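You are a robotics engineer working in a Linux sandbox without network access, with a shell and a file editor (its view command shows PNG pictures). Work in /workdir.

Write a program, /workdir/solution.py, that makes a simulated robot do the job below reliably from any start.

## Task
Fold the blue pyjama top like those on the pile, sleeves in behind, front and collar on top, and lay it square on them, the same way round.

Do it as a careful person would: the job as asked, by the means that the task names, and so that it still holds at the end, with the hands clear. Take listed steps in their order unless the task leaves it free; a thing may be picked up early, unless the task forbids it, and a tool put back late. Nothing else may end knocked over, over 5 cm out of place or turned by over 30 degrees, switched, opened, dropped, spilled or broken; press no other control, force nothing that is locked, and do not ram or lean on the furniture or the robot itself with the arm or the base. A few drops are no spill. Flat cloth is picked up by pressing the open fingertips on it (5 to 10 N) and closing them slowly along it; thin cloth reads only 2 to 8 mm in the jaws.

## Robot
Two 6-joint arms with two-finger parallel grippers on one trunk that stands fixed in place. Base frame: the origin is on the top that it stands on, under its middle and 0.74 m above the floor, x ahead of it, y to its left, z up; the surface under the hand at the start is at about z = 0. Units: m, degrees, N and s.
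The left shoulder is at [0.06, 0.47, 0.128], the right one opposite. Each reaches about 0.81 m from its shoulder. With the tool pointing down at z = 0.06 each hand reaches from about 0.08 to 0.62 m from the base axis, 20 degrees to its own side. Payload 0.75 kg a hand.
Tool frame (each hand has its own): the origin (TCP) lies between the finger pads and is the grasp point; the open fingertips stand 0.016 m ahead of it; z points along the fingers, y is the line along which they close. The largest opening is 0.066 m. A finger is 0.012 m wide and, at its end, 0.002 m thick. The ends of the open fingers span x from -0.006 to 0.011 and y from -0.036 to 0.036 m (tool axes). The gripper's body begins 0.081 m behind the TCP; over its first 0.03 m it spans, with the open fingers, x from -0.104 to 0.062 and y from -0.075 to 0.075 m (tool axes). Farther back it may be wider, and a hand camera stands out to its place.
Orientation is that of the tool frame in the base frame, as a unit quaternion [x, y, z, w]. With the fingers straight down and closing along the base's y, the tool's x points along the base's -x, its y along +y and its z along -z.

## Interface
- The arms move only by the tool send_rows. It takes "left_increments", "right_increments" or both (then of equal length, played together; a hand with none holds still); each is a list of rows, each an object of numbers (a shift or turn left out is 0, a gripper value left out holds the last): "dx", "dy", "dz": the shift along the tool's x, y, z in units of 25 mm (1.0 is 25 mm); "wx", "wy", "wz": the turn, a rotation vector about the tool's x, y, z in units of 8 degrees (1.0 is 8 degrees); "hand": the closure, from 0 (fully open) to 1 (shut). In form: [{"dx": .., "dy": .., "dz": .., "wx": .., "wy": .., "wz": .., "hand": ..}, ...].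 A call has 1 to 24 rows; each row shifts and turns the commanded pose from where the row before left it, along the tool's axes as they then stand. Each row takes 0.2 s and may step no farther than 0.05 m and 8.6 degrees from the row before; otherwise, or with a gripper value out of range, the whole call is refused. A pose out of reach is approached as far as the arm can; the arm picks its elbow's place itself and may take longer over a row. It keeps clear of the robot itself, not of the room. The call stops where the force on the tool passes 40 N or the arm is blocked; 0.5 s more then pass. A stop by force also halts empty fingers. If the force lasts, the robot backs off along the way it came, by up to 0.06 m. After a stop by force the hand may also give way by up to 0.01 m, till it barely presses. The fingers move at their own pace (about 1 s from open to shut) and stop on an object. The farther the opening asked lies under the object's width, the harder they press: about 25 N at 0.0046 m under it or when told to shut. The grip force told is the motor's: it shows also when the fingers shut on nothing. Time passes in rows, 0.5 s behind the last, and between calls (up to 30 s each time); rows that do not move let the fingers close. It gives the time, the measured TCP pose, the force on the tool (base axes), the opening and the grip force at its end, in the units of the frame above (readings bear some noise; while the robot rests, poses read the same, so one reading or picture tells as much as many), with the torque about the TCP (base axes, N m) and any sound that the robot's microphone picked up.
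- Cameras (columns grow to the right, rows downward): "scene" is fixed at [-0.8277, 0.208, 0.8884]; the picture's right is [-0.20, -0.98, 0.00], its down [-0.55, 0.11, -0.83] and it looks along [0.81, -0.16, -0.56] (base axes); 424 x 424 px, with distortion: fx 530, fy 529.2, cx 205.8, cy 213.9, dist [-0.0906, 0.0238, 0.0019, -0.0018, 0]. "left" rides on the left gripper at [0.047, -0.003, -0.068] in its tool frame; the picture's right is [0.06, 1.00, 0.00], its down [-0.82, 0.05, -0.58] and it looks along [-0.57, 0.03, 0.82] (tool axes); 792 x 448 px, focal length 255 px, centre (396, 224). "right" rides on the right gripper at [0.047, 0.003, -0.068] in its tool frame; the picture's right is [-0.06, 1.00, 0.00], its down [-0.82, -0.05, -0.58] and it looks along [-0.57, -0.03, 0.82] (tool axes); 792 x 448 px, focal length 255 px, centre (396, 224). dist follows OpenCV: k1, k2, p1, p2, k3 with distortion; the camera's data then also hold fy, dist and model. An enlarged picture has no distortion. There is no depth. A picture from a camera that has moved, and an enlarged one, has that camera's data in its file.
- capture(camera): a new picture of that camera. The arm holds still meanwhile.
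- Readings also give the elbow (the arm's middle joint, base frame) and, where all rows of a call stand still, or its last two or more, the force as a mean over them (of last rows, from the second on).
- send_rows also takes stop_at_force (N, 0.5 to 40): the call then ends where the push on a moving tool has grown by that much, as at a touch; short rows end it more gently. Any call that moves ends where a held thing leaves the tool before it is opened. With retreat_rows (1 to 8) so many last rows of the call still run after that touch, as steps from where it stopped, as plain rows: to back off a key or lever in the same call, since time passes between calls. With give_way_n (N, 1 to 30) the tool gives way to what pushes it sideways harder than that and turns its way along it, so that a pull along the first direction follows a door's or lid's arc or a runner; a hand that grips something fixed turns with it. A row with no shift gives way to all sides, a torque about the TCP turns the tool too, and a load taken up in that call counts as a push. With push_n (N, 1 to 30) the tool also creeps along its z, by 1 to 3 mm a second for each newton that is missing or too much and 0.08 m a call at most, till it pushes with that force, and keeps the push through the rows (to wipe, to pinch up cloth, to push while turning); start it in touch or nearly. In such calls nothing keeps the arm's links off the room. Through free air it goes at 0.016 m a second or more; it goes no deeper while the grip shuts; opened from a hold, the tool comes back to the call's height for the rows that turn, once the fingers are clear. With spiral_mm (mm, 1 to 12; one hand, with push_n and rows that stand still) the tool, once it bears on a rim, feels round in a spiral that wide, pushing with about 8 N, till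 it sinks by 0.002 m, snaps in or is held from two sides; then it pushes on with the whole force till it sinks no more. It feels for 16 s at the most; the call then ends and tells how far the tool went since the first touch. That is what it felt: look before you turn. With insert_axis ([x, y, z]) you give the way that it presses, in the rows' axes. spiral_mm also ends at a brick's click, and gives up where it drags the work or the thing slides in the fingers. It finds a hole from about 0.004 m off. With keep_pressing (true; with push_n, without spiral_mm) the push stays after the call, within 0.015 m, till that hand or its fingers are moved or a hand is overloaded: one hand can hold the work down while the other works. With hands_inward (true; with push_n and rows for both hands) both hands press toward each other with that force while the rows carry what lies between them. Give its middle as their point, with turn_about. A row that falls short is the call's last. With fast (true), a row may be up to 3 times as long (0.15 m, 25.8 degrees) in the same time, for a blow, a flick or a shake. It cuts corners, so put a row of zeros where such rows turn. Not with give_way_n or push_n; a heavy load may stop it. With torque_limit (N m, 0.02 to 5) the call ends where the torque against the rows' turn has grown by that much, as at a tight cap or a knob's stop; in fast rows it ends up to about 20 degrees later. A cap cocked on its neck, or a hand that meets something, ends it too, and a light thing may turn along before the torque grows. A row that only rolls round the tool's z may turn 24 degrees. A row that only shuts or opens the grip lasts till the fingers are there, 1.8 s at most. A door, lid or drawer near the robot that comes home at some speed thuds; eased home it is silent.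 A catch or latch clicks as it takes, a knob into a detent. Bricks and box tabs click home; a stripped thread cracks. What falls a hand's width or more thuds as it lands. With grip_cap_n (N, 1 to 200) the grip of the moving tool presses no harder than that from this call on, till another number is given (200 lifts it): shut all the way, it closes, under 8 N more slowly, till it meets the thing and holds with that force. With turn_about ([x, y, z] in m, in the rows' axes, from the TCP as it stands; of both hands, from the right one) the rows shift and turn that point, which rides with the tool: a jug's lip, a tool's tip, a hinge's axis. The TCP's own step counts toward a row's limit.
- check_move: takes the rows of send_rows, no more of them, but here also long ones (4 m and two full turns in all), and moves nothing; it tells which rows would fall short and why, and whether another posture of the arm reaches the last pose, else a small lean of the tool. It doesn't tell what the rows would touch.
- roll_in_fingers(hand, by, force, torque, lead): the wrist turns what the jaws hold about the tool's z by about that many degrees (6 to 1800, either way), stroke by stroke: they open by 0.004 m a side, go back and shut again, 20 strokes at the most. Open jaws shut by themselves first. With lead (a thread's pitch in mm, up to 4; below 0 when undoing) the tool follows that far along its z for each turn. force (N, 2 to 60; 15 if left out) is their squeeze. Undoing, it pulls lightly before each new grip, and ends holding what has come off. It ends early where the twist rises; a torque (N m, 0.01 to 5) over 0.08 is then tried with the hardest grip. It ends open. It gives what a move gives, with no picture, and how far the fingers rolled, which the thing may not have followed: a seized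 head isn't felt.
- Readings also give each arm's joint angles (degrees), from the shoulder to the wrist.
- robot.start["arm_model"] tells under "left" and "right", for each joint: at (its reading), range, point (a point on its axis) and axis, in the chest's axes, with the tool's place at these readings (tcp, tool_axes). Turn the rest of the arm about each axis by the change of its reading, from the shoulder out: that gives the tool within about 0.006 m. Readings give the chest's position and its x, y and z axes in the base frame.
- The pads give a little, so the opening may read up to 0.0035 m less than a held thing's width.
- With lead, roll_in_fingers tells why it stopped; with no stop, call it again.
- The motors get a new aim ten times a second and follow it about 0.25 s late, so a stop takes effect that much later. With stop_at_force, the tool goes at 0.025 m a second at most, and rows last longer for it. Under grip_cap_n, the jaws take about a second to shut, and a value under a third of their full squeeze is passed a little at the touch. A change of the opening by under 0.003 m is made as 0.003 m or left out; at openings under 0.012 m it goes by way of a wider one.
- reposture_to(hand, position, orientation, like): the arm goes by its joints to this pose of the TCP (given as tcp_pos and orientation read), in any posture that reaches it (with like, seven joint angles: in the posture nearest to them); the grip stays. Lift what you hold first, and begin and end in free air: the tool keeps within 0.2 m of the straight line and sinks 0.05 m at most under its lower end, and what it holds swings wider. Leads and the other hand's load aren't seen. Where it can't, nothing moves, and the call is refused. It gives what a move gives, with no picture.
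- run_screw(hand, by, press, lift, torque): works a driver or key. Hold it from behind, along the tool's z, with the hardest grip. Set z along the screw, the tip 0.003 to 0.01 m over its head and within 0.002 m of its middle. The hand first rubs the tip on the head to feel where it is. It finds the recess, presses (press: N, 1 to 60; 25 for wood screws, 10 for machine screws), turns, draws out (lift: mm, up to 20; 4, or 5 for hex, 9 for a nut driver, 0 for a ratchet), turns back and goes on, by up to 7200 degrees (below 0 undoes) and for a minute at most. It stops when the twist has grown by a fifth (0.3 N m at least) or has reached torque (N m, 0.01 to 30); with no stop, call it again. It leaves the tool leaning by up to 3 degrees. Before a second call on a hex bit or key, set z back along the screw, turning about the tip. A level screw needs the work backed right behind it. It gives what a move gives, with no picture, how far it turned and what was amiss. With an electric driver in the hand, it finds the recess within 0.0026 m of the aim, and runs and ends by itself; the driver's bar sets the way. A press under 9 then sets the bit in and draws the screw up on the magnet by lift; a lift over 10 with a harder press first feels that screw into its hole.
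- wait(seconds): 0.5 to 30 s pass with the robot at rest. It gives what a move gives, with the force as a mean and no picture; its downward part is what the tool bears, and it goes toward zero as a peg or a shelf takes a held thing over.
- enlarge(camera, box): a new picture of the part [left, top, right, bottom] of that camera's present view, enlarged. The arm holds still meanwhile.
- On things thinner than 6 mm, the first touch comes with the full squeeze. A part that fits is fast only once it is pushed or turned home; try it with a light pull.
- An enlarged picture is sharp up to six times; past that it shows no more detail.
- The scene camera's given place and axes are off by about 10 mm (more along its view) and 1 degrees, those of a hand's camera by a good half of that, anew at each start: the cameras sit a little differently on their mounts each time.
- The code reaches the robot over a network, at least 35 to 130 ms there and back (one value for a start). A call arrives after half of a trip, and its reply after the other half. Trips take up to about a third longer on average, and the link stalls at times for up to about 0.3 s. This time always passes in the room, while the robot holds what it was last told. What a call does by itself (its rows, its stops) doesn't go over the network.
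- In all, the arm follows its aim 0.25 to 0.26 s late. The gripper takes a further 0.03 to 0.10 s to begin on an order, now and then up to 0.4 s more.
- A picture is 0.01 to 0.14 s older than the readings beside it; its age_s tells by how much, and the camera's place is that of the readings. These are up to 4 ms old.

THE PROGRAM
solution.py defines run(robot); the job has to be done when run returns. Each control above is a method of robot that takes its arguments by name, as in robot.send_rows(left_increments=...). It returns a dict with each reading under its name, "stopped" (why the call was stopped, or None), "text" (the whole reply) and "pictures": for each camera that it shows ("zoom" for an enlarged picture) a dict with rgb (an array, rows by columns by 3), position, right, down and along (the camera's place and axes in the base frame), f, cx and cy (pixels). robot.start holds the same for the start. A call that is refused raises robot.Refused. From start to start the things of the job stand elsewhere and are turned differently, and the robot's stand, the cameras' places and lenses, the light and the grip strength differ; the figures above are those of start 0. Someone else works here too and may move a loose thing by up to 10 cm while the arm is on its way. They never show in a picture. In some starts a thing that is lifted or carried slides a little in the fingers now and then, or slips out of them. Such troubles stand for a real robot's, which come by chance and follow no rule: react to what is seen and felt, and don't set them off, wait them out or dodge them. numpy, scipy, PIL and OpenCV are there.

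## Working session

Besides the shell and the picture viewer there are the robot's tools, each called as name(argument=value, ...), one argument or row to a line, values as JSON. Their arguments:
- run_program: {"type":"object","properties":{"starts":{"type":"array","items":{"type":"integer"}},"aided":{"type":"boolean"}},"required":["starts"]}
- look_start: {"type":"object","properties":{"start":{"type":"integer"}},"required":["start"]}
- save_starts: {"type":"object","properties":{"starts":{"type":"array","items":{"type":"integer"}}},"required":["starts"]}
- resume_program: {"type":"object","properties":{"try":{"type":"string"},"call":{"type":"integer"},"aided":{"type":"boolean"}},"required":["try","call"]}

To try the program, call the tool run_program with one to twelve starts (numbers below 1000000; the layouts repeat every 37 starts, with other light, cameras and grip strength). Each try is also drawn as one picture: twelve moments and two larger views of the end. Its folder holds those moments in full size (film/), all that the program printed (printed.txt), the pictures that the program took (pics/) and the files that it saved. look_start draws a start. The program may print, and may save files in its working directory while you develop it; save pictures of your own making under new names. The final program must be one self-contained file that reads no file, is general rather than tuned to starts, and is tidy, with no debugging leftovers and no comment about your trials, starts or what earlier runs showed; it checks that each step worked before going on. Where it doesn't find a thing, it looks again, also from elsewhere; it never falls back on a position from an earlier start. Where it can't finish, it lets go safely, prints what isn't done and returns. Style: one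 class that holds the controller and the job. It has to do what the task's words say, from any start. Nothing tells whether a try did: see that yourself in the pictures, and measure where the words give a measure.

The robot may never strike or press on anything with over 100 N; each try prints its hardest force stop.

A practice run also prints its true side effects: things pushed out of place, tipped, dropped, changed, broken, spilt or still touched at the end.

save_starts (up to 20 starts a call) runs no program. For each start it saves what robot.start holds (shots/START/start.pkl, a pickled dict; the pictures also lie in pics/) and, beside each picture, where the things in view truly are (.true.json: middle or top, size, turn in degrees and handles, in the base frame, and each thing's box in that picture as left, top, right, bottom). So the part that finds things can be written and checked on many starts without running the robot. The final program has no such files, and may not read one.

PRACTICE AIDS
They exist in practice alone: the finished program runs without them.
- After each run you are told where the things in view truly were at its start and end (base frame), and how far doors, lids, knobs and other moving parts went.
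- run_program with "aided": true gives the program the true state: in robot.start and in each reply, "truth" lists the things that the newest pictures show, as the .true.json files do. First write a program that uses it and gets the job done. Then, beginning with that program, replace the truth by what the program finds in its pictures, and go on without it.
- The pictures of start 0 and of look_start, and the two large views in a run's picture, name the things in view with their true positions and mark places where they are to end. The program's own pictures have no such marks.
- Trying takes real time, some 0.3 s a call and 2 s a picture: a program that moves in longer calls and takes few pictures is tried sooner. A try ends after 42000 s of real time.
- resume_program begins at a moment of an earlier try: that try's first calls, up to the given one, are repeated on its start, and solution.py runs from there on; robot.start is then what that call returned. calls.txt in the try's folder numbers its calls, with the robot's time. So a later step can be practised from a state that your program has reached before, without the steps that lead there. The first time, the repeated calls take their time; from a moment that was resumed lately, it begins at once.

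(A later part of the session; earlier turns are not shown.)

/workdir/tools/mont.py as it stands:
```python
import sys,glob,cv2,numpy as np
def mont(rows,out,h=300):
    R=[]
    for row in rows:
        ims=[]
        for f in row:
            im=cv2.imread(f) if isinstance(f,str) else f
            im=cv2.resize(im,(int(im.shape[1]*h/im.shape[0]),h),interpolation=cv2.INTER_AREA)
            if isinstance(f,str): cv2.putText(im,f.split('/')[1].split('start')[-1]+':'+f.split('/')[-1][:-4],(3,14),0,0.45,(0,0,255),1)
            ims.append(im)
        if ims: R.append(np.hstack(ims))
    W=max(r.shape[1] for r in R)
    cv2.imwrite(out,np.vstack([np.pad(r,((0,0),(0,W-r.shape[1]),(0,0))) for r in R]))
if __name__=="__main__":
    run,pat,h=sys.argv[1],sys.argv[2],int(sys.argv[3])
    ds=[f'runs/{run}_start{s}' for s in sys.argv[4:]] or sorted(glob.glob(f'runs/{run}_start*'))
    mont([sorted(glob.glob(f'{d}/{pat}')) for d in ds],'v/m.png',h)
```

```bash
cd /workdir && cat src/c1_push.py src/c2_spread.py src/c3_fold.py
```

```text
    # -------------------------------------------------------- sliding the pile

    def viewpoint(self, hand, radius):
        """Poses from which a hand looks steeply down on the pile, with the other one out of its way."""
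        place = at(self.pile, PILE_TOP)
        q = self.poses_that_show(hand, place, radius)
        if not len(q):
            return {hand: self.home(hand)}
        p, axes = forward(hand, q)
        slant = np.linalg.norm((p + axes @ self.seat[hand][0] - place)[:, :2], axis=1) / p[:, 2]
        best = np.argmin(slant + np.abs(q - inverse(hand, *self.aim(hand))).max(1) / 400)
        return {hand: (p[best], axes[best]), OTHER[hand]: self.aside(OTHER[hand])}

    def locate_pile(self, hand):
        """See where the pile now stands by its outline, from more than one side if need be."""
        for viewer, radius in ((hand, 0.14), (hand, 0.18), (OTHER[hand], 0.16)):
            self.settle_at(self.viewpoint(viewer, radius))
            rgb, shown = self.from_above(self.look(viewer), 0.045 if self.cloth.any() else 0.07)
            inside = pink_mask(np.moveaxis(rgb, -1, 0)) | green_mask(rgb) | (blue_mask(rgb) & ~self.cloth.any())
            found = fit_square(solid(inside & shown), shown & ~grown(self.cloth, 5), self.pile)
            if found is not None:
                self.pile = found
                return
        raise GiveUp("the pile is not in sight")

    def push_styles(self, tips):
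        """For fingertip poses (x, y, heading), a bit for each of the PUSH_STYLES in which a hand can stand there."""
        corner, size, shape = np.array([-0.12, -0.7, 0.0]), np.array([0.02, 0.02, 15.0]), (33, 71, 24)
        if self.push_table is None:
            grid = np.moveaxis(np.indices(shape), 0, -1) * size + corner
            self.push_table = np.zeros(shape, np.uint8)
            for bit, (hand, style) in enumerate(PUSH_STYLES):
                fit = [reaches(hand, *pushing_pose(grid, style, z), 0.018) for z in (PUSH_LEVEL, 0.11)]
                self.push_table[fit[0] & fit[1]] |= 1 << bit
            self.push_table[[0, -1]] = self.push_table[:, [0, -1]] = 0
        x, y, turn = np.moveaxis(np.rint((tips - corner) / size).astype(int), -1, 0)
        return self.push_table[x.clip(0, shape[0] - 1), y.clip(0, shape[1] - 1), turn % shape[2]]

    def pile_room(self):
        """A function that tells how much room piles have from everything else and from the table's edge."""
        taken = self.cloth | (np.linalg.norm(MAP, axis=2) < POST_FOOT[0]) | (np.abs(MAP[..., 0] - 0.24) > 0.31)
        for hand in SIDES:
            taken |= np.linalg.norm(MAP - SHOULDER[hand][:2], axis=2) < ARM_BASE[0] - 0.01
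        distance = CELL * (ndimage.distance_transform_edt(~taken) - ndimage.distance_transform_edt(taken))
        rim = np.array([(a, b) for a in np.linspace(-1, 1, 5) for b in np.linspace(-1, 1, 5) if 1 in (abs(a), abs(b))])

        def room(piles):
            points = piles[..., None, :2] + HALF * rim @ rot(2, -piles[..., 2])[..., :2, :2]
            return np.minimum(on_map(distance, points).min(-1), self.edge - 0.07 - piles[..., 0])
        return room

    def plan_push(self, goal):
        """The first of the fewest pushes that take the pile to the goal: its side, curve, length and styles."""
        room = self.pile_room()
        margin = min(0.022, room(self.pile) - 0.003, room(goal) - 0.003)
        off_cloth = ~grown(self.cloth, 22)
        side, curve, length = np.meshgrid(np.arange(4), PUSH_CURVES, np.arange(0, 0.25, 0.015), indexing="ij")
        piles, firsts, seen, best = self.pile[None], None, set(), (pose_miss(self.pile, goal) - 0.01, None)
        for depth in range(7):
            ends, tips = pushed(piles[:, None, None, None], side, curve, length)
            tips[..., 0, :2] -= 0.035 * direction(tips[..., 0, 2])
            styles = self.push_styles(tips) * on_map(off_cloth, tips) * (room(ends) > margin)
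            styles = np.bitwise_and.accumulate(styles, axis=-1) * (length > 0)
            found = np.nonzero(styles)
            ends = ends[found]
            if not len(ends):
                break
            if firsts is None:
                firsts = np.c_[side[found[1:]], curve[found[1:]], length[found[1:]], styles[found]]
            else:
                firsts = firsts[found[0]]
            miss = pose_miss(ends, goal) + 0.004 * depth
            if miss.min() < best[0]:
                best = (miss.min(), firsts[miss.argmin()])
            if best[0] < 0.016 + 0.004 * depth:
                break
            order = np.argsort(miss)
            cells = np.rint(at(ends[order], wrap(ends[order, 2] - goal[2])) / [0.02, 0.02, 8]) @ [1e6, 1e3, 1]
            fresh = [index for index in np.sort(np.unique(cells, return_index=True)[1]) if cells[index] not in seen]
            seen.update(cells[fresh[:600]])
            piles, firsts = ends[order[fresh[:600]]], firsts[order[fresh[:600]]]
        return best[1]

    def push(self, side, curve, length, styles):
        """Slide the pile along an arc with the tips of the open fingers. Gives the hand that did it."""
        ends, tips = pushed(self.pile, side, curve, np.linspace(0, length, 2 + int(length / 0.02)))
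        before, after = (at(tip[:2] - back * direction(tip[2]), tip[2])
                         for tip, back in ((tips[0], 0.035), (tips[-1], 0.02)))
        way = np.vstack([before, before, tips, after, after])
        levels = np.r_[0.11, np.full(len(way) - 2, PUSH_LEVEL), 0.11]
        offers = []
        for bit, (hand, style) in enumerate(PUSH_STYLES):
            if int(styles) >> bit & 1:
                p, axes = pushing_pose(way, style, levels)
                reach = np.linalg.norm(p - SHOULDER[hand], axis=1).max()
                offers.append((10 * (~reaches(hand, p, axes, 0.008)).sum() + reach + 0.08 * (bit // 2), hand, p, axes))
        _, hand, p, axes = min(offers, key=lambda offer: offer[0])
        poses = [{hand: self.nearest(hand, *pose)} for pose in zip(p, axes)]
        self.travel({**poses[0], OTHER[hand]: self.aside(OTHER[hand])}, 0.0)
        self.move(poses[1], step=0.03)
        self.move(*poses[2:-1], step=0.02)
        self.move(poses[-1])
        self.pile = ends[-1]
        return hand

    def slide_pile(self, goal, near_enough):
        """Push the pile to a pose, looking at it after every push. Tells whether it got there."""
        for _ in range(12):
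            plan = self.plan_push(goal) if pose_miss(self.pile, goal) > near_enough else None
            if plan is None:
                break
            self.locate_pile(self.push(*plan))
        return pose_miss(self.pile, goal) < 1.6 * near_enough

    # ------------------------------------------------------- spreading the top

    def take_cuffs(self):
        """Pinch the cloth at its two farthest ends."""
        spots = dict(zip(SIDES, farthest_spots(self.cloth)))
        return self.pinch({hand: self.pinch_pose(hand, spots[hand], heading(spots[OTHER[hand]] - spots[hand]), 20, 40)
                           for hand in SIDES}, 0.066)

    def clothesline(self, x, y, z, half, lean=15):
        return {hand: self.facing(hand, [x, y + SIGN[hand] * half, z], lean) for hand in SIDES}

    def stretch(self, y):
        """Lift the cloth and draw it out till the arms feel its pull. Gives half the span, or None if it slipped."""
        self.move(self.lifted(SIDES, 0.06), self.clothesline(0.3, y, 0.25, 0.15, 30), step=0.045)
        lags = []
        for half in np.r_[0.21, 0.25, 0.285, np.arange(0.315, HALF_MOST, 0.016)]:
            self.move(self.clothesline(0.32, y, min(0.42, half + 0.12), half, 40), step=0.045)
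            lags.append(sum(SIGN[hand] * (self.aim(hand)[0] - self.pose(hand)[0])[1] for hand in SIDES))
            if not self.holding():
                return None
            if lags[-1] > min(0.02, np.median(lags[:4]) + TAUT_LAG) and len(lags) > 1:
                return half - EASE
        return half - EASE / 2

    def spread(self, y, toward):
        """Hang the top by its cuffs and lay it down doubled over, its collar toward +x or -x. Tells if it held."""
        half = self.stretch(y) if self.take_cuffs() else None
        if half is None:
            self.let_go()
            return False
        hem = 0.48 if toward > 0 and self.edge > 0.52 else min(0.19, self.edge - 0.25) + (0.245 if toward > 0 else 0)
        way = [self.clothesline(max(hem - toward * on, 0.125), y, z, half) for on, z in SPREAD_WAY]
        self.move(way[0], step=0.04)
        self.move(*way[1:], step=0.035)
        self.move(self.clothesline(min(hem - toward * 0.22, self.edge - 0.12), y, 0.09, 0.25))
        held = self.holding()
        self.release(0.066)
        return held

    def see_top(self, y, toward):
        mosaic = self.survey(np.array([0.3, y]))
        return measure_top(self.cloth, mosaic, np.array([toward, 0.0]))

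    def align(self, top):
        """Draw the yoke over the body by both sides of its collar, till that lies at the hem. Tells if both hands held."""
        along, shift = top["axes"][:, 0], top["length"] - top["star"] - COLLAR
        yaw, tilt, roll = (a.ravel() for a in np.meshgrid([-10, 0, 10], np.arange(-40, 41, 5.0), [0, 180]))
        offers = {}
        for sign in (1, -1):
            out = sign * top["axes"][:, 1]
            spot = top["origin"] + (top["star"] + NECK_PINCH[0]) * along + NECK_PINCH[1] * out
            p, axes = touching(spot, tool(heading(-out) + NECK_TURN + yaw, tilt, roll))
            hand = SIDES[int(out[1] < 0)]
            offers[hand] = (p, axes, tilt ** 2 + yaw ** 2 + 0.05 * inverse(hand, p, axes)[:, 5] ** 2)
        poses = self.pair(offers)
        held = self.pinch(poses, NECK_OPENING, NECK_FORCE)
        if held:
            self.draw_yoke([{hand: self.nearest(hand, p + at(on * along, z) + [0, 0.003 * SIGN[hand], 0], axes)
                             for hand, (p, axes) in poses.items()} for on, z in ALIGN_WAY(shift)])
        self.release(0.03)
        return held

    def draw_yoke(self, way):
        self.move(*way, step=0.025)

    def let_go(self):
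        """Lower what the hands hold, open them and lift them clear."""
        if any(0.0012 < self.gap(hand) < 0.02 for hand in SIDES):
            low = {hand: self.aim(hand)[0] for hand in SIDES}
            self.move({hand: self.facing(hand, [0.28, np.clip(p[1], -0.4, 0.4), min(p[2], 0.12)], 15)
                       for hand, p in low.items()})
        self.release(0.066)

    # --------------------------------------------------- folding onto the pile

    def spot_pile(self):
        """See exactly where the pile stands, by its print."""
        for hand in sorted(SIDES, key=lambda hand: -SIGN[hand] * self.side):
            self.settle_at(self.viewpoint(hand, 0.12))
            sight = self.sight_pile(hand)[1]
            if sight:
                seen = [on_plane(sight, pixel, STARS[star, 2])[:2] for pixel, star in zip(sight["pixels"], sight["stars"])]
                yaw, shift = fit_rigid(STARS[sight["stars"], :2], np.array(seen))
                self.pile = np.r_[shift, yaw]
                return
        self.locate_pile(hand)

    def fold_onto_pile(self, top):
        """Pinch the top along one side fold, hang it over the pile and lay it down in pleats. Tells if it held."""
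        toward = top["axes"][:, 0]
        sign = 1 if top["axes"][1, 1] * self.side > 0 else -1
        inner = SIDES[self.side > 0]
        ends = {inner: min(top["star"] + 0.078, top["length"] - 0.02), OTHER[inner]: 0.018}
        start, span = heading(toward), ends[inner] - ends[OTHER[inner]]
        behind = 180 * (toward[0] < 0)
        lying, goal = top["origin"] + top["length"] / 2 * toward, start + wrap(self.pile[2] + 90 - start)
        lean = np.arange(-45, 46, 2.5)
        way = [self.pair({hand: (*touching(top["origin"] + top["axes"] @ [ends[hand], sign * SIDE_FOLD],
                                           tool(start + behind, lean)), lean ** 2) for hand in SIDES})]
        places = [(lying + share * ([0.29, 0.0] - lying), start + share * (goal - start), *place) for share, *place in RISE]
        places += [(self.pile[:2], goal, across, on, PILE_TOP + z, tilt) for across, on, z, tilt in PLEATS]
        for middle, angle, across, on, z, tilt in places:
            centre = middle + (on + ends[inner] - span / 2 - top["length"] / 2) * direction(angle)
            centre = at(centre + across * sign * direction(angle + 90), z)
            half = at(direction(angle) * np.sqrt((span + LINE_PULL) ** 2 - tilt ** 2), -tilt) / 2
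            way.append(self.carrying({inner: centre + half, OTHER[inner]: centre - half}, angle + behind, way[-1]))
        grips, rise, hang, pleats = way[0], way[1:1 + len(RISE)], way[1 + len(RISE):][:2], way[3 + len(RISE):]
        if not self.pinch(grips, LINE_OPENING):
            self.let_go()
            return False
        self.move(*rise, step=0.04)
        self.move(*hang, step=0.02)
        self.lay(pleats)
        held = self.holding()
        self.hold_still(SIDES, [0.55, 0.55])
        self.move({hand: self.nearest(hand, self.aim(hand)[0] - 0.04 * self.aim(hand)[1][:, 2], self.aim(hand)[1])
                   for hand in SIDES})
        self.move(self.lifted(SIDES, 0.08))
        return held

    def lay(self, pleats):
        self.state = self.robot.wait(seconds=1.0)
        self.move(*pleats, step=0.022)
```

```bash
cd /workdir && cat src/dev.py src/e12.py src/e13.py tools/t12.py tools/pk.py
```

```text
import time, pickle, traceback
np.set_printoptions(precision=3, suppress=True, linewidth=220)
_print = print
LOG = None
def print(*a, **k):
    global LOG
    if __name__ == "sol":
        return _print(*a, **k)
    LOG = LOG or open("log.txt", "w")
    _print(*a, **k, file=LOG); LOG.flush()
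KNOWN = ("t:", "left_", "right_", "chest", "left joints", "right joints")
class Spy:
    def __init__(s, robot):
        s.r = robot; s.start = robot.start; s.Refused = robot.Refused; s.n = 0; s.T = {}; s.t0 = time.time(); s.t = 0; s.note(robot.start)
    def note(s, out):
        for t in out.get("truth") or []: s.T[t["name"].replace("folded ", "").split()[0]] = t
    def __getattr__(s, name):
        def call(**kw):
            out = getattr(s.r, name)(**kw); s.n += 1
            s.t = out.get("t", s.t); s.note(out)
            extra = [l for l in out["text"].split("\n") if not l.startswith(KNOWN) and l != "taken" and not l.startswith("stops so far")]
            if extra and name not in ("check_move", "enlarge"): print(f"   #{s.n} {name} {[k for k in kw if 'incr' not in k]}:", " | ".join(extra)[:400])
            return out
        return call
class DevFolder(Folder):
    tag = "top"
    def __init__(s, robot):
        s.resumed = robot.start["t"] > 1
        if not s.resumed:
            return super().__init__(Spy(robot))
        import glob
        s.robot, s.state, s.push_table = Spy(robot), robot.start, None
        f = sorted(glob.glob(f"/workdir/runs/*_start{s.number()}/k*_{robot.start['t']:.1f}.pkl"))[-1]; print("resumed", f)
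        k = pickle.load(open(f, "rb")); s.__dict__.update(k); s.robot.n = k["n"]; s.robot.T = {**k.get("T", {}), **s.robot.T}; s.state = k.get("state") or s.state
        s.brightest = {h: v.astype("f4") / 100 for h, v in s.brightest.items()}; s.mosaic = s.mosaic.astype("f4") / 180
    def blue(s): return s.robot.T.get("blue")
    def true_pile(s, name="pink"):
        t = s.robot.T.get(name); return np.r_[t["centre"][:2], t["yaw"]] if t else np.zeros(3)
    def show(s, tag):
        print(f"[{tag}] #{s.robot.n} t={s.robot.t} wall={time.time()-s.robot.t0:.0f}", *[f"| {h[0]} {s.pose(h)[0]} e{((s.pose(h)[0]-s.aim(h)[0])*1000).round()} F{s.state[h+'_force']} g{s.gap(h)*1000:.1f}" for h in SIDES])
    def tell(s):
        b = s.blue()
        if b: print("      truth", b["own_corners"], b["neck"], b["top_z"], b["corners"])
    def scene(s, tag, c=(0.3, 0, 0.1), rad=0.45):
        p = s.robot.start["pictures"]["scene"]
        v = np.array(c) - p["position"]; z = v @ p["along"]
        u, w = p["cx"] + p["f"] * (v @ p["right"]) / z, p["cy"] + p["f"] * (v @ p["down"]) / z; r = min(p["f"] * rad / z, 212)
        u, w = np.clip([u, w], r, 424 - r)
        im = s.robot.enlarge(camera="scene", box=[int(b) for b in (u - r, w - r, u + r, w + r)])["pictures"]["zoom"]["rgb"]
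        s.save(tag, im); s.show(tag); s.tell()
    def number(s):
        import os
        return int(os.getcwd().split("start")[-1]) if "start" in os.getcwd() else s.fake_number
    def draw(s, tag, mosaic, marks=(), mask=None):
        im = np.ascontiguousarray(np.clip(mosaic * 220, 0, 255).astype(np.uint8))
        cv2.imwrite(f"m{s.robot.n:03d}_{tag}.png", np.clip(mosaic * 180, 0, 255).astype(np.uint8)[..., ::-1])
        if mask is not None: cv2.drawContours(im, cv2.findContours(mask.astype("u1"), 0, 1)[0], -1, (255, 140, 0), 1)
        b = s.blue(); pt = lambda p: tuple(int(round(c)) for c in to_cell(np.array(p)))
        for k, p in enumerate(b["own_corners"] + [b["neck"]] if b else []): cv2.circle(im, pt(p), 2, (255, 0, 0) if k < 2 else (255, 255, 0), -1)
        for p in marks: cv2.circle(im, pt(p), 3, (0, 255, 0), 1)
        im[::50, ::50] = 0
        s.save(tag, im.transpose(1, 0, 2)[::-1, ::-1][30:390, 50:650])
    def survey(s, centre):
        m = super().survey(np.array(centre[:2], float)); s.draw(s.tag, m, mask=s.cloth); s.show(s.tag); s.tell(); s.mosaic = m; s.keep(); return m
    def calibrate(s):
        m = super().calibrate(); s.show("cal"); print("misses", m.round(2), "pile", s.pile, "true", s.true_pile()); return m
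    def push(s, *plan):
        h = super().push(*plan); print("push", np.array(plan), h, "expect", s.pile); return h
    def locate_pile(s, hand):
        super().locate_pile(hand); print(f"   t={s.robot.t} seen", s.pile, "pink", s.true_pile(), "green", s.true_pile("green"))
    def play(s, paths, grip=None, **options):
        P = {h: [np.array(a) for a in zip(s.aim(h), *paths.get(h, []))] for h in SIDES}
        sep = separation(P["left"], P["right"]).min(); cl = min(clearance(h, *P[h]).min() for h in paths)
        if not (sep > 0.008 and cl > 0.002): print(f"   !! #{s.robot.n + 1} separation {sep:.3f} clearance {cl:.3f}")
        return super().play(paths, grip, **options)
    def keep(s):
        k = {a: b for a, b in s.__dict__.items() if a not in ("robot", "push_table", "resumed")}
        k.update(brightest={h: (s.brightest[h] * 100).clip(0, 255).astype("u1") for h in SIDES}, mosaic=(s.mosaic * 180).clip(0, 255).astype("u1"), n=s.robot.n, T=s.robot.T, state={a: b for a, b in s.state.items() if a != "pictures"})
        pickle.dump(k, open(f"k{s.robot.n:03d}_{s.robot.t:.1f}.pkl", "wb"))
    def save(s, tag, im):
        cv2.imwrite(f"s{s.robot.n:03d}_{tag}.jpg", np.ascontiguousarray(im[..., ::-1]))
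def run(robot):
    f = DevFolder(robot)
    try:
        experiment(f)
    except Exception:
        print(traceback.format_exc()); _print(traceback.format_exc()[-300:])
def _clothesline(s, *a):
    print(f"      line t={s.robot.t} span {s.pose('left')[0][1] - s.pose('right')[0][1]:.3f} lag", [round(1000 * SIGN[h] * (s.aim(h)[0] - s.pose(h)[0])[1]) for h in SIDES], "Fy", [s.state[h + "_force"][1] for h in SIDES], "gap", [s.gap(h) for h in SIDES]) if len(a) > 4 else None
    return Folder.clothesline(s, *a)
def _stretch(s, y):
    r = Folder.stretch(s, y); _clothesline(s, .3, 0, .3, .3, 10); print("half", r); s.scene("taut", (0.3, y, 0.3), 0.45); return r
def _pinch(s, *a):
    r = Folder.pinch(s, *a); s.show(f"pinch {r}"); return r
def _lay(s, pleats):
    s.state = s.robot.wait(seconds=1.0); c = at(s.pile, 0.3); s.scene("hang", c, 0.38)
    for k, part in enumerate((pleats[:2], pleats[2:4], pleats[4:])):
        s.move(*part, step=0.022); s.scene(f"z{k + 1}", at(s.pile, 0.2 - 0.05 * k), 0.28 - 0.04 * k)
def _finish(s):
    ims = []
    for h in sorted(SIDES, key=lambda h: -SIGN[h] * s.side):
        s.settle_at(s.viewpoint(h, 0.16)); v = s.look(h); ims.append(s.rectified(v))
    s.travel({h: s.aside(h) for h in SIDES})
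    s.save("end", np.hstack(ims)); s.scene("side", at(s.pile, 0.05), 0.17)
    b, p = s.blue(), s.true_pile(); M = rot(2, p[2])[:2, :2]
    if b: print("RESULT in pile axes: corners", ((np.array(b["corners"])[:, :2] - p[:2]) @ M).round(3).tolist(), "own", ((np.array(b["own_corners"] + [b["neck"]])[:, :2] - p[:2]) @ M).round(3).tolist(), {k: v for k, v in b.items() if k not in ("corners", "own_corners", "neck", "name")})
def _rectified(s, v, z=0.075):
    p = s.true_pile(); g = np.stack(np.meshgrid(np.arange(-170, 170), -np.arange(-170, 170)), -1) * 0.001
    px = project(v, at(g @ rot(2, p[2])[:2, :2].T + s.pile[:2], z))[0].astype("f4")
    im = np.ascontiguousarray((cv2.remap(v["rgb"].astype("f4") / v["white"], px, None, cv2.INTER_CUBIC) * 220).clip(0, 255).astype("u1"))
    cv2.rectangle(im, (68, 68), (272, 272), (255, 0, 0), 1); return im
DevFolder.clothesline, DevFolder.stretch, DevFolder.pinch, DevFolder.lay, DevFolder.finish, DevFolder.rectified = _clothesline, _stretch, _pinch, _lay, _finish, _rectified
def _carrying(s, points, along, before):
    try: r = Folder.carrying(s, points, along, before)
    except GiveUp: print("!! carry", points, along); raise
    print("      carry", *[f"{h[0]} {points[h]} tilt {np.degrees(np.arccos(-r[h][1][2, 2])):.0f} q {inverse(h, *r[h]).round()}" for h in SIDES]); return r
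DevFolder.carrying = _carrying
def _draw_yoke(s, way):
    s.move(*way[:2], step=0.025); s.scene("yoke", (s.aim("left")[0] + s.aim("right")[0]) / 2, 0.2); s.move(*way[2:], step=0.025)
DevFolder.draw_yoke = _draw_yoke
def good_top(top): return bool(top) and 0.17 < top["length"] < 0.28 and top["waves"].max() < 0.015
def tell_top(top): print("TOP", {k: np.round(v, 3).tolist() if k != "shoulders" else np.round(list(v.values()), 3).tolist() for k, v in top.items()} if top else None)
def grid(**kw): return kw
A1 = lambda s: [(0, 0.08), (s + 0.02, 0.08), (s + 0.03, 0.05), (s + 0.005, 0.012)]
A2 = lambda s: [(0, 0.065), (s + 0.035, 0.065), (s + 0.035, 0.045), (s + 0.01, 0.012)]
PLAN = {87: dict(), 81: dict(TAUT_LAG=0.03, back=1), 106: dict(TAUT_LAG=0.012), 89: dict(ALIGN_WAY=A1), 107: dict(ALIGN_WAY=A2), 78: dict(ALIGN_WAY=A1, TAUT_LAG=0.03),
        75: dict(ALIGN_WAY=A2, TAUT_LAG=0.012), 102: dict(), 77: dict(back=1), 90: dict(TAUT_LAG=0.03, ALIGN_WAY=A1), 97: dict(ALIGN_WAY=A2), 93: dict(TAUT_LAG=0.012)}
def experiment(f):
    V = PLAN.get(f.number(), {}); globals().update({k: v for k, v in V.items() if k.isupper()}); print(V)
    f.calibrate(); f.side = 1 if f.pile[1] > 0 else -1
    f.tag = "heap"; m = f.survey([0.3, -0.08 * f.side]); f.edge = far_edge(m); print("edge", f.edge)
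    y, toward = -0.14 * f.side, -f.side
    stand = np.array([min(0.26, f.edge - 0.12), 0.205 * f.side, 90 + 90 * f.side])
    if f.pile_room()(stand) < 0.02:
        print("blocked", f.spread(-0.24 * f.side, toward)); f.tag = "B"; print(f.see_top(-0.24 * f.side, toward))
    f.locate_pile(SIDES[f.side < 0]); home = f.pile.copy()
    print("OUT", f.slide_pile(stand, 0.022), f.true_pile())
    f.tag = "heap"; f.survey([0.3, y])
    for k in range(3):
        print("spread", f.spread(y, toward)); f.tag = "L"; top = f.see_top(y, toward); print(top)
        if top and 0.212 < top["length"] < 0.25 and top["waves"].max() < 0.012 and all(0.09 < e < 0.15 for e in top["shoulders"].values()): break
        if k == 1: return
    print("align", f.align(top)); f.tag = "A"; top = f.see_top(y, toward); print(top)
    if not top: return
    f.spot_pile(); print("pile", f.pile, f.true_pile())
    print("fold", f.fold_onto_pile(top)); f.finish()
    if V.get("back"):
        f.cloth[:] = False; print("BACK", f.slide_pile(home, 0.022)); f.finish()
STARTS = [111, 112, 113, 114, 115, 116, 117, 118, 119, 120, 123, 125]
PINCH = [dict(NECK_TURN=t, NECK_OPENING=o, NECK_FORCE=F) for t in (0, 90) for F in (2.5, 6.0) for o in (0.018, 0.024, 0.03)]
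SPR = [dict(EASE=0.02), dict(EASE=0.035), dict(EASE=0.05), dict(EASE=0.0, HALF_MOST=0.35)]
PLAN = {n: {**PINCH[k], **SPR[k % 4]} for k, n in enumerate(STARTS)}
def experiment(f):
    V = PLAN.get(f.number(), {}); globals().update({k: v for k, v in V.items() if k.isupper()}); print(V)
    if not f.resumed:
        f.calibrate(); f.side = 1 if f.pile[1] > 0 else -1
        f.tag = "heap"; m = f.survey([0.3, -0.08 * f.side]); f.edge = far_edge(m); print("edge", f.edge)
    y, toward = -0.14 * f.side, -f.side
    if not f.resumed:
        stand = np.array([min(0.26, f.edge - 0.12), 0.205 * f.side, 90 + 90 * f.side])
        f.locate_pile(SIDES[f.side < 0]); f.pile_home = f.pile.copy()
        print("OUT", f.slide_pile(stand, 0.022), f.true_pile())
        f.tag = "heap"; f.survey([0.3, y])
    top = measure_top(f.cloth, f.mosaic, np.array([toward, 0.0])) if f.resumed else None
    for k in range(2):
        if good_top(top): break
        print("spread", f.spread(y, toward)); f.tag = "L"; top = f.see_top(y, toward); tell_top(top)
    if not good_top(top): return
    for k in range(2):
        held = f.align(top); print("align", held); f.tag = "A"; top = f.see_top(y, toward); tell_top(top)
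        if held or not good_top(top): break
        globals().update(NECK_OPENING=NECK_OPENING + 0.006)
    if not (good_top(top) and abs(top["length"] - top["star"] - COLLAR) < 0.02 and 0.185 < top["length"] < 0.22): return
    f.spot_pile(); print("pile", f.pile, f.true_pile())
    print("fold", f.fold_onto_pile(top)); f.finish()
"""Dry run of spread, align and fold for reach."""
import sys,os,time; sys.path.insert(0,'/workdir/tools')
from fake import *; from tr import truth
import cv2; from sol import *
os.makedirs('/tmp/w',exist_ok=True); os.chdir('/tmp/w'); rnd=np.random.default_rng(1)
for k in [int(a) for a in sys.argv[1:]] or range(37):
    r=Fake(k); f=sol.DevFolder(r); L=[]; sol.print=lambda *a,**k:L.append(' '.join(map(str,a))); T=truth(k); f.scene=lambda *a:None
    f.side=1 if T['pink']['centre'][1]>0 else -1; f.edge=min(.56,{5:.37,33:.362,22:.42,4:.416}.get(k,.5)) if f.side>0 else .56
    f.pile=np.array([min(0.26,f.edge-0.12),0.205*f.side,90+90*f.side])+rnd.uniform(-1,1,3)*[.02,.02,10]
    m=np.zeros(sol.MAP_SHAPE,'u1'); c=np.array(T['blue']['own_corners'])[:2,:2]; cv2.line(m,*[tuple(to_cell(p).astype(int).tolist()) for p in c],1,5); f.cloth=m>0
    f.travel({h:f.home(h) for h in sol.SIDES}); y=-.14*f.side; toward=-f.side*(-1 if os.environ.get('FLIP') else 1); sol.NECK_TURN=int(os.environ.get("TURN",0)); stage='spread'; t0=time.time()
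    f.stretch=lambda y,f=f:(f.move(f.lifted(SIDES,.06),f.clothesline(.3,y,.25,.15,30),f.clothesline(.32,y,.42,.39,40)),rnd.uniform(.32,.39))[1]
    try:
        f.spread(y,toward); x=(0.25 if toward>0 else min(.42,f.edge-.025)); stage='align'
        a=(0 if toward>0 else 180)+rnd.uniform(-5,5); top=dict(origin=np.array([x+rnd.uniform(-.01,.01),y+rnd.uniform(-.02,.02)]),axes=rot(2,a)[:2,:2],length=.232,star=.06,shoulders={1:.122,-1:.122})
        f.travel({h:f.home(h) for h in sol.SIDES}); f.align(top); stage='fold'
        top['origin']=top['origin']+.04*top['axes'][:,0]; top["length"]=.205; top["star"]=.085; top['shoulders']={1:.138,-1:.138}
        f.travel({h:f.home(h) for h in sol.SIDES}); f.fold_onto_pile(top); stage='ok'
    except sol.GiveUp as e: stage+=repr(e)
    if os.environ.get("V"): print(*L,sep="\n")
    print(k,f.side,stage,f.pile,'t',round(r.st['t']),'cpu',round(time.time()-t0),[l for l in L if '!!' in l][:3],sorted(r.warn)[:1])
"""pk.py RUN tags height out starts... : tag or tag#k (k-th) or tag* (all)."""
import sys,glob; sys.path.insert(0,'/workdir/tools')
from mont import mont
import cv2
def pick(run,s,tags,crop=(90,510,30,330)):
    out=[]
    for t in tags:
        every=t.endswith('*'); t,_,k=t.rstrip('*').partition('#')
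        fs=sorted(glob.glob(f'/workdir/runs/{run}_start{s}/s*_{t}.jpg'))
        for f in (fs if every else fs[int(k or 0):][:1]):
            im=cv2.imread(f)
            if im.shape[1]==600: im=im[crop[2]:crop[3], crop[0]:crop[1]].copy()
            k=im.shape[0]/360
            cv2.putText(im,f"{s} {f.split('/')[-1][1:-4]}",(3,int(18*k)),0,0.6*k,(0,0,255),1+int(k>1.5))
            out.append((f,im))
    return [im for f,im in sorted(out,key=lambda a:a[0])]
def sheet(ims,out,h,W=1900):
    rows=[[]]; w=0
    for im in ims:
        if im is None: rows.append([]); w=0; continue
        iw=im.shape[1]*h/im.shape[0]
        if w+iw>W: rows.append([]); w=0
        rows[-1].append(im); w+=iw
    mont(rows,f'/workdir/v/{out}.png',h)
if __name__=="__main__":
    run,tags,h,out=sys.argv[1],sys.argv[2].split(','),int(sys.argv[3]),sys.argv[4]
    sheet(sum([pick(run,s,tags)+([None] if len(tags)>2 else []) for s in sys.argv[5:]],[]),out,h)
```

```bash
cd /workdir && python3 tools/pk.py 016 'A,hang,z1,z2,z3,end,side' 420 a 111 && ls runs/016_start111 && grep -v "^   #" runs/016_start111/log.txt | tail -50 | cut -c1-260
```

```text
calls.txt
film
film.png
k078_68.3.pkl
k111_125.9.pkl
k138_160.5.pkl
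k151_177.1.pkl
k167_199.1.pkl
log.txt
m078_heap.png
m111_heap.png
m138_L.png
m151_A.png
m167_A.png
pics
printed.txt
s078_heap.jpg
s111_heap.jpg
s125_taut.jpg
s138_L.jpg
s151_A.jpg
s156_yoke.jpg
s167_A.jpg
s178_hang.jpg
s180_z1.jpg
s182_z2.jpg
s184_z3.jpg
s194_end.jpg
s195_side.jpg
solution.py
      line t=144.2 span 0.751 lag [1, 7] Fy [-3.8, 8.2] gap [0.0033, 0.0041]
      line t=145.0 span 0.777 lag [3, 9] Fy [-7.2, 10.6] gap [0.0033, 0.0041]
half 0.37500000000000006
[taut] #125 t=145.0 wall=745 | l [0.315 0.532 0.424] e[-5. -3.  4.] F[-2.5, -7.2, -6.1] g3.3 | r [ 0.319 -0.246  0.418] e[-1.  9. -2.] F[3.6, 10.6, 4.7] g4.1
      truth [[0.276, 0.558, 0.345], [0.318, -0.24, 0.4], [0.324, 0.035, 0.309], [0.331, 0.357, 0.312]] [0.321, 0.199, 0.274] 0.435 [[0.276, 0.566, 0.345], [0.313, -0.245, 0.407], [0.354, -0.235, 0.401], [0.312, 0.572, 0.332]]
spread True
[L] #138 t=160.5 wall=991 | l [0.304 0.46  0.345] e[2. 1. 4.] F[5.5, -0.2, 4.6] g65.5 | r [ 0.299 -0.11   0.396] e[-4. -4.  4.] F[-5.2, -7.9, -7.9] g65.5
      truth [[0.228, 0.432, 0.003], [0.298, -0.078, 0.051], [0.323, 0.029, 0.007], [0.315, 0.35, 0.008]] [0.36, 0.193, 0.006] 0.056 [[0.229, 0.436, 0.004], [0.199, -0.073, 0.009], [0.307, -0.08, 0.014], [0.406, 0.335, 0.004]]
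TOP {'origin': [0.201, 0.188], 'axes': [[0.999, -0.041], [0.041, 0.999]], 'length': 0.234, 'star': 0.061, 'skew': 0.002, 'waves': [0.001, 0.004], 'hem': [-0.143, 0.132], 'shoulders': [0.118, 0.118]}
[pinch False] #141 t=167.7 wall=1070 | l [0.345 0.279 0.024] e[1. 0. 9.] F[-0.2, -1.7, 4.6] g1.5 | r [0.35  0.097 0.024] e[-0. -4.  7.] F[-1.1, -1.1, 6.1] g0.0
align False
[A] #151 t=177.1 wall=1152 | l [0.302 0.462 0.343] e[-1.  2.  2.] F[4.2, -0.9, 2.5] g65.5 | r [ 0.302 -0.109  0.396] e[-1. -3.  4.] F[-4.5, -6.9, -6.4] g65.9
      truth [[0.228, 0.432, 0.003], [0.298, -0.078, 0.051], [0.324, 0.031, 0.006], [0.314, 0.35, 0.006]] [0.359, 0.195, 0.006] 0.056 [[0.229, 0.436, 0.004], [0.199, -0.072, 0.009], [0.307, -0.08, 0.014], [0.402, 0.336, 0.002]]
TOP {'origin': [0.202, 0.188], 'axes': [[0.999, -0.048], [0.048, 0.999]], 'length': 0.23, 'star': 0.06, 'skew': 0.011, 'waves': [0.001, 0.004], 'hem': [-0.143, 0.134], 'shoulders': [0.119, 0.118]}
[pinch True] #154 t=187.3 wall=1307 | l [0.343 0.283 0.021] e[1. 1. 8.] F[-0.2, 0.1, 5.0] g1.9 | r [0.351 0.099 0.024] e[-0. -4.  7.] F[1.2, 2.4, 6.9] g5.9
[yoke] #156 t=189.2 wall=1349 | l [0.388 0.29  0.071] e[-5.  3.  4.] F[-5.9, 3.1, -2.4] g1.9 | r [0.398 0.094 0.072] e[-4. -7.  3.] F[-9.0, -10.9, -0.7] g2.2
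      truth [[0.267, 0.443, 0.004], [0.304, -0.084, 0.048], [0.376, 0.04, 0.019], [0.361, 0.356, 0.034]] [0.401, 0.194, 0.054] 0.069 [[0.268, 0.445, 0.007], [0.229, -0.065, 0.013], [0.308, -0.087, 0.011], [0.312, 0.456, 0.005]]
align True
[A] #167 t=199.1 wall=1419 | l [0.3   0.464 0.347] e[-3.  5.  6.] F[4.5, -1.3, 3.9] g65.9 | r [ 0.3   -0.111  0.4  ] e[-3. -4.  9.] F[-4.5, -7.7, -9.9] g65.9
      truth [[0.267, 0.443, 0.004], [0.305, -0.084, 0.047], [0.38, 0.041, 0.005], [0.369, 0.357, 0.005]] [0.414, 0.192, 0.007] 0.05 [[0.269, 0.445, 0.007], [0.23, -0.064, 0.013], [0.311, -0.085, 0.016], [0.312, 0.456, 0.005]]
TOP {'origin': [0.235, 0.191], 'axes': [[0.999, -0.033], [0.033, 0.999]], 'length': 0.2, 'star': 0.089, 'skew': 0.01, 'waves': [0.001, 0.004], 'hem': [-0.142, 0.136], 'shoulders': [0.133, 0.135]}
pile [ 0.277 -0.202  2.481] [ 0.274 -0.196  4.   ]
      carry l [0.408 0.096 0.08 ] tilt 0 q [47. 34. 67. -0. 79. 49.] r [0.253 0.091 0.08 ] tilt 15 q [ 75.  45.  49. -10.  75.  74.]
      carry l [0.407 0.116 0.22 ] tilt 0 q [ 46.  31.  45.  -0. 104.  47.] r [0.252 0.111 0.22 ] tilt 30 q [74. 33. 46. -6. 71. 72.]
      carry l [0.41  0.124 0.305] tilt 15 q [ 48.  22.  43.  -7. 101.  70.] r [0.269 0.06  0.315] tilt 35 q [ 72.  23.  46. -10.  77.  47.]
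      carry l [0.381 0.127 0.385] tilt 25 q [ 48.  15.  40.  -2. 100.  94.] r [0.278 0.015 0.415] tilt 45 q [67. 14. 45. -4. 77. 19.]
      carry l [0.324 0.111 0.467] tilt 40 q [ 55.   7.  39.  -3.  94. 124.] r [ 0.273 -0.028  0.512] tilt 60 q [61.  4. 45.  8. 71. -7.]
      carry l [0.257 0.062 0.56 ] tilt 65 q [ 58.   1.  42.  13.  74. 155.] r [ 0.263 -0.08   0.62 ] tilt 80 q [ 50.  -2.  43.  30.  64. -35.]
      carry l [ 0.224 -0.021  0.57 ] tilt 80 q [ 61.   6.  46.  32.  54. 155.] r [ 0.23  -0.163  0.63 ] tilt 75 q [ 41. -11.  44.  36.  78. -35.]
      carry l [ 0.227 -0.086  0.57 ] tilt 90 q [ 66.  14.  42.  36.  39. 151.] r [ 0.233 -0.228  0.63 ] tilt 70 q [ 21. -11.  38.  52.  94. -37.]
      carry l [ 0.232 -0.086  0.53 ] tilt 80 q [ 65.  15.  42.  30.  48. 155.] r [ 0.238 -0.228  0.59 ] tilt 60 q [ 25. -10.  40.  44. 100. -39.]
      carry l [ 0.342 -0.077  0.43 ] tilt 65 q [ 59.  20.  44.  16.  52. 149.] r [ 0.348 -0.227  0.47 ] tilt 35 q [ 31.  -0.  45.  18. 104. -53.]
      carry l [ 0.214 -0.125  0.325] tilt 50 q [ 71.  22.  53.  15.  57. 161.] r [ 0.22  -0.28   0.325] tilt 10 q [ 48. -24.  94.   3. 101. -44.]
      carry l [ 0.159 -0.138  0.265] tilt 45 q [ 74.  26.  56.  23.  59. 162.] r [ 0.166 -0.292  0.265] tilt 5 q [ 57. -31. 110.   2.  96. -35.]
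      carry l [ 0.204 -0.136  0.21 ] tilt 35 q [ 71.  35.  47.  19.  68. 161.] r [ 0.211 -0.29   0.21 ] tilt 0 q [ 50. -24. 115.   0.  88. -43.]
      carry l [ 0.314 -0.131  0.12 ] tilt 30 q [ 63.  46.  43.  13.  64. 153.] r [ 0.321 -0.286  0.12 ] tilt 0 q [ 35.  -4. 114.   0.  70. -57.]
      carry l [ 0.364 -0.129  0.095] tilt 30 q [ 61.  50.  39.   6.  61. 152.] r [ 0.371 -0.283  0.095] tilt 0 q [ 31.   5. 108.   0.  67. -62.]
[pinch True] #174 t=216.1 wall=1575 | l [0.405 0.098 0.021] e[1. 1. 8.] F[1.7, -1.6, 8.8] g3.7 | r [0.256 0.088 0.023] e[ 2. -3.  9.] F[-2.0, -3.4, 9.4] g3.7
[hang] #178 t=225.9 wall=1683 | l [ 0.22  -0.077  0.566] e[-7.  1. -4.] F[-3.2, 5.9, -6.5] g3.3 | r [ 0.227 -0.238  0.636] e[-5. -3.  3.] F[-3.4, 0.7, -10.7] g3.3
      truth [[0.157, -0.24, 0.104], [0.269, -0.181, 0.325], [0.221, -0.115, 0.547], [0.183, -0.128, 0.354]] [0.244, -0.09, 0.494] 0.638 [[0.194, -0.304, 0.374], [0.211, -0.314, 0.369], [0.243, -0.086, 0.458], [0.215, -0.074, 0.573]]
[z1] #180 t=228.8 wall=1710 | l [ 0.333 -0.069  0.437] e[-7.  1.  4.] F[-1.7, 2.2, -0.3] g3.3 | r [ 0.341 -0.236  0.482] e[-5. -5.  6.] F[0.6, 0.2, 3.0] g3.3
      truth [[0.173, -0.278, 0.047], [0.413, -0.194, 0.161], [0.34, -0.096, 0.403], [0.319, -0.104, 0.203]] [0.356, -0.062, 0.355] 0.478 [[0.172, -0.282, 0.046], [0.307, -0.296, 0.204], [0.42, -0.204, 0.161], [0.349, -0.057, 0.309]]
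[z2] #182 t=232.2 wall=1747 | l [ 0.159 -0.129  0.272] e[-2.  3.  1.] F[0.4, 0.4, 2.0] g3.3 | r [ 0.168 -0.294  0.275] e[ 2. -1.  2.] F[3.3, 4.0, 3.2] g3.3
      truth [[0.173, -0.278, 0.046], [0.33, -0.198, 0.056], [0.153, -0.151, 0.225], [0.186, -0.101, 0.063]] [0.175, -0.113, 0.186] 0.282 [[0.131, -0.166, 0.198], [0.181, -0.321, 0.144], [0.347, -0.228, 0.055], [0.204, -0.103, 0.054]]
[z3] #184 t=235.8 wall=1804 | l [ 0.357 -0.122  0.099] e[-6.  3. -3.] F[-5.9, 10.1, -0.8] g3.3 | r [ 0.366 -0.29   0.107] e[-4. -7.  4.] F[-6.3, -2.5, 0.0] g3.3
      truth [[0.174, -0.28, 0.048], [0.332, -0.198, 0.057], [0.325, -0.14, 0.07], [0.191, -0.102, 0.065]] [0.277, -0.11, 0.062] 0.114 [[0.174, -0.284, 0.046], [0.366, -0.303, 0.087], [0.353, -0.112, 0.091], [0.191, -0.102, 0.065]]
fold True
[side] #195 t=251.0 wall=1846 | l [0.33  0.524 0.359] e[-0.  4. -1.] F[4.8, 0.2, 3.5] g65.9 | r [ 0.331 -0.525  0.359] e[ 1. -5. -1.] F[4.1, 0.3, 3.9] g65.9
      truth [[0.174, -0.28, 0.047], [0.332, -0.198, 0.055], [0.318, -0.143, 0.058], [0.191, -0.102, 0.063]] [0.274, -0.111, 0.055] 0.113 [[0.201, -0.314, 0.079], [0.353, -0.305, 0.059], [0.364, -0.12, 0.064], [0.191, -0.102, 0.063]]
RESULT in pile axes: corners [[-0.081, -0.113], [0.071, -0.114], [0.095, 0.07], [-0.076, 0.1]] own [[-0.106, -0.077], [0.058, -0.006], [0.048, 0.05], [-0.076, 0.1], [0.006, 0.085]] {'centre': [0.26, -0.227, 0.072], 'top_z': 0.113, 'lies_open': 0.22}
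```

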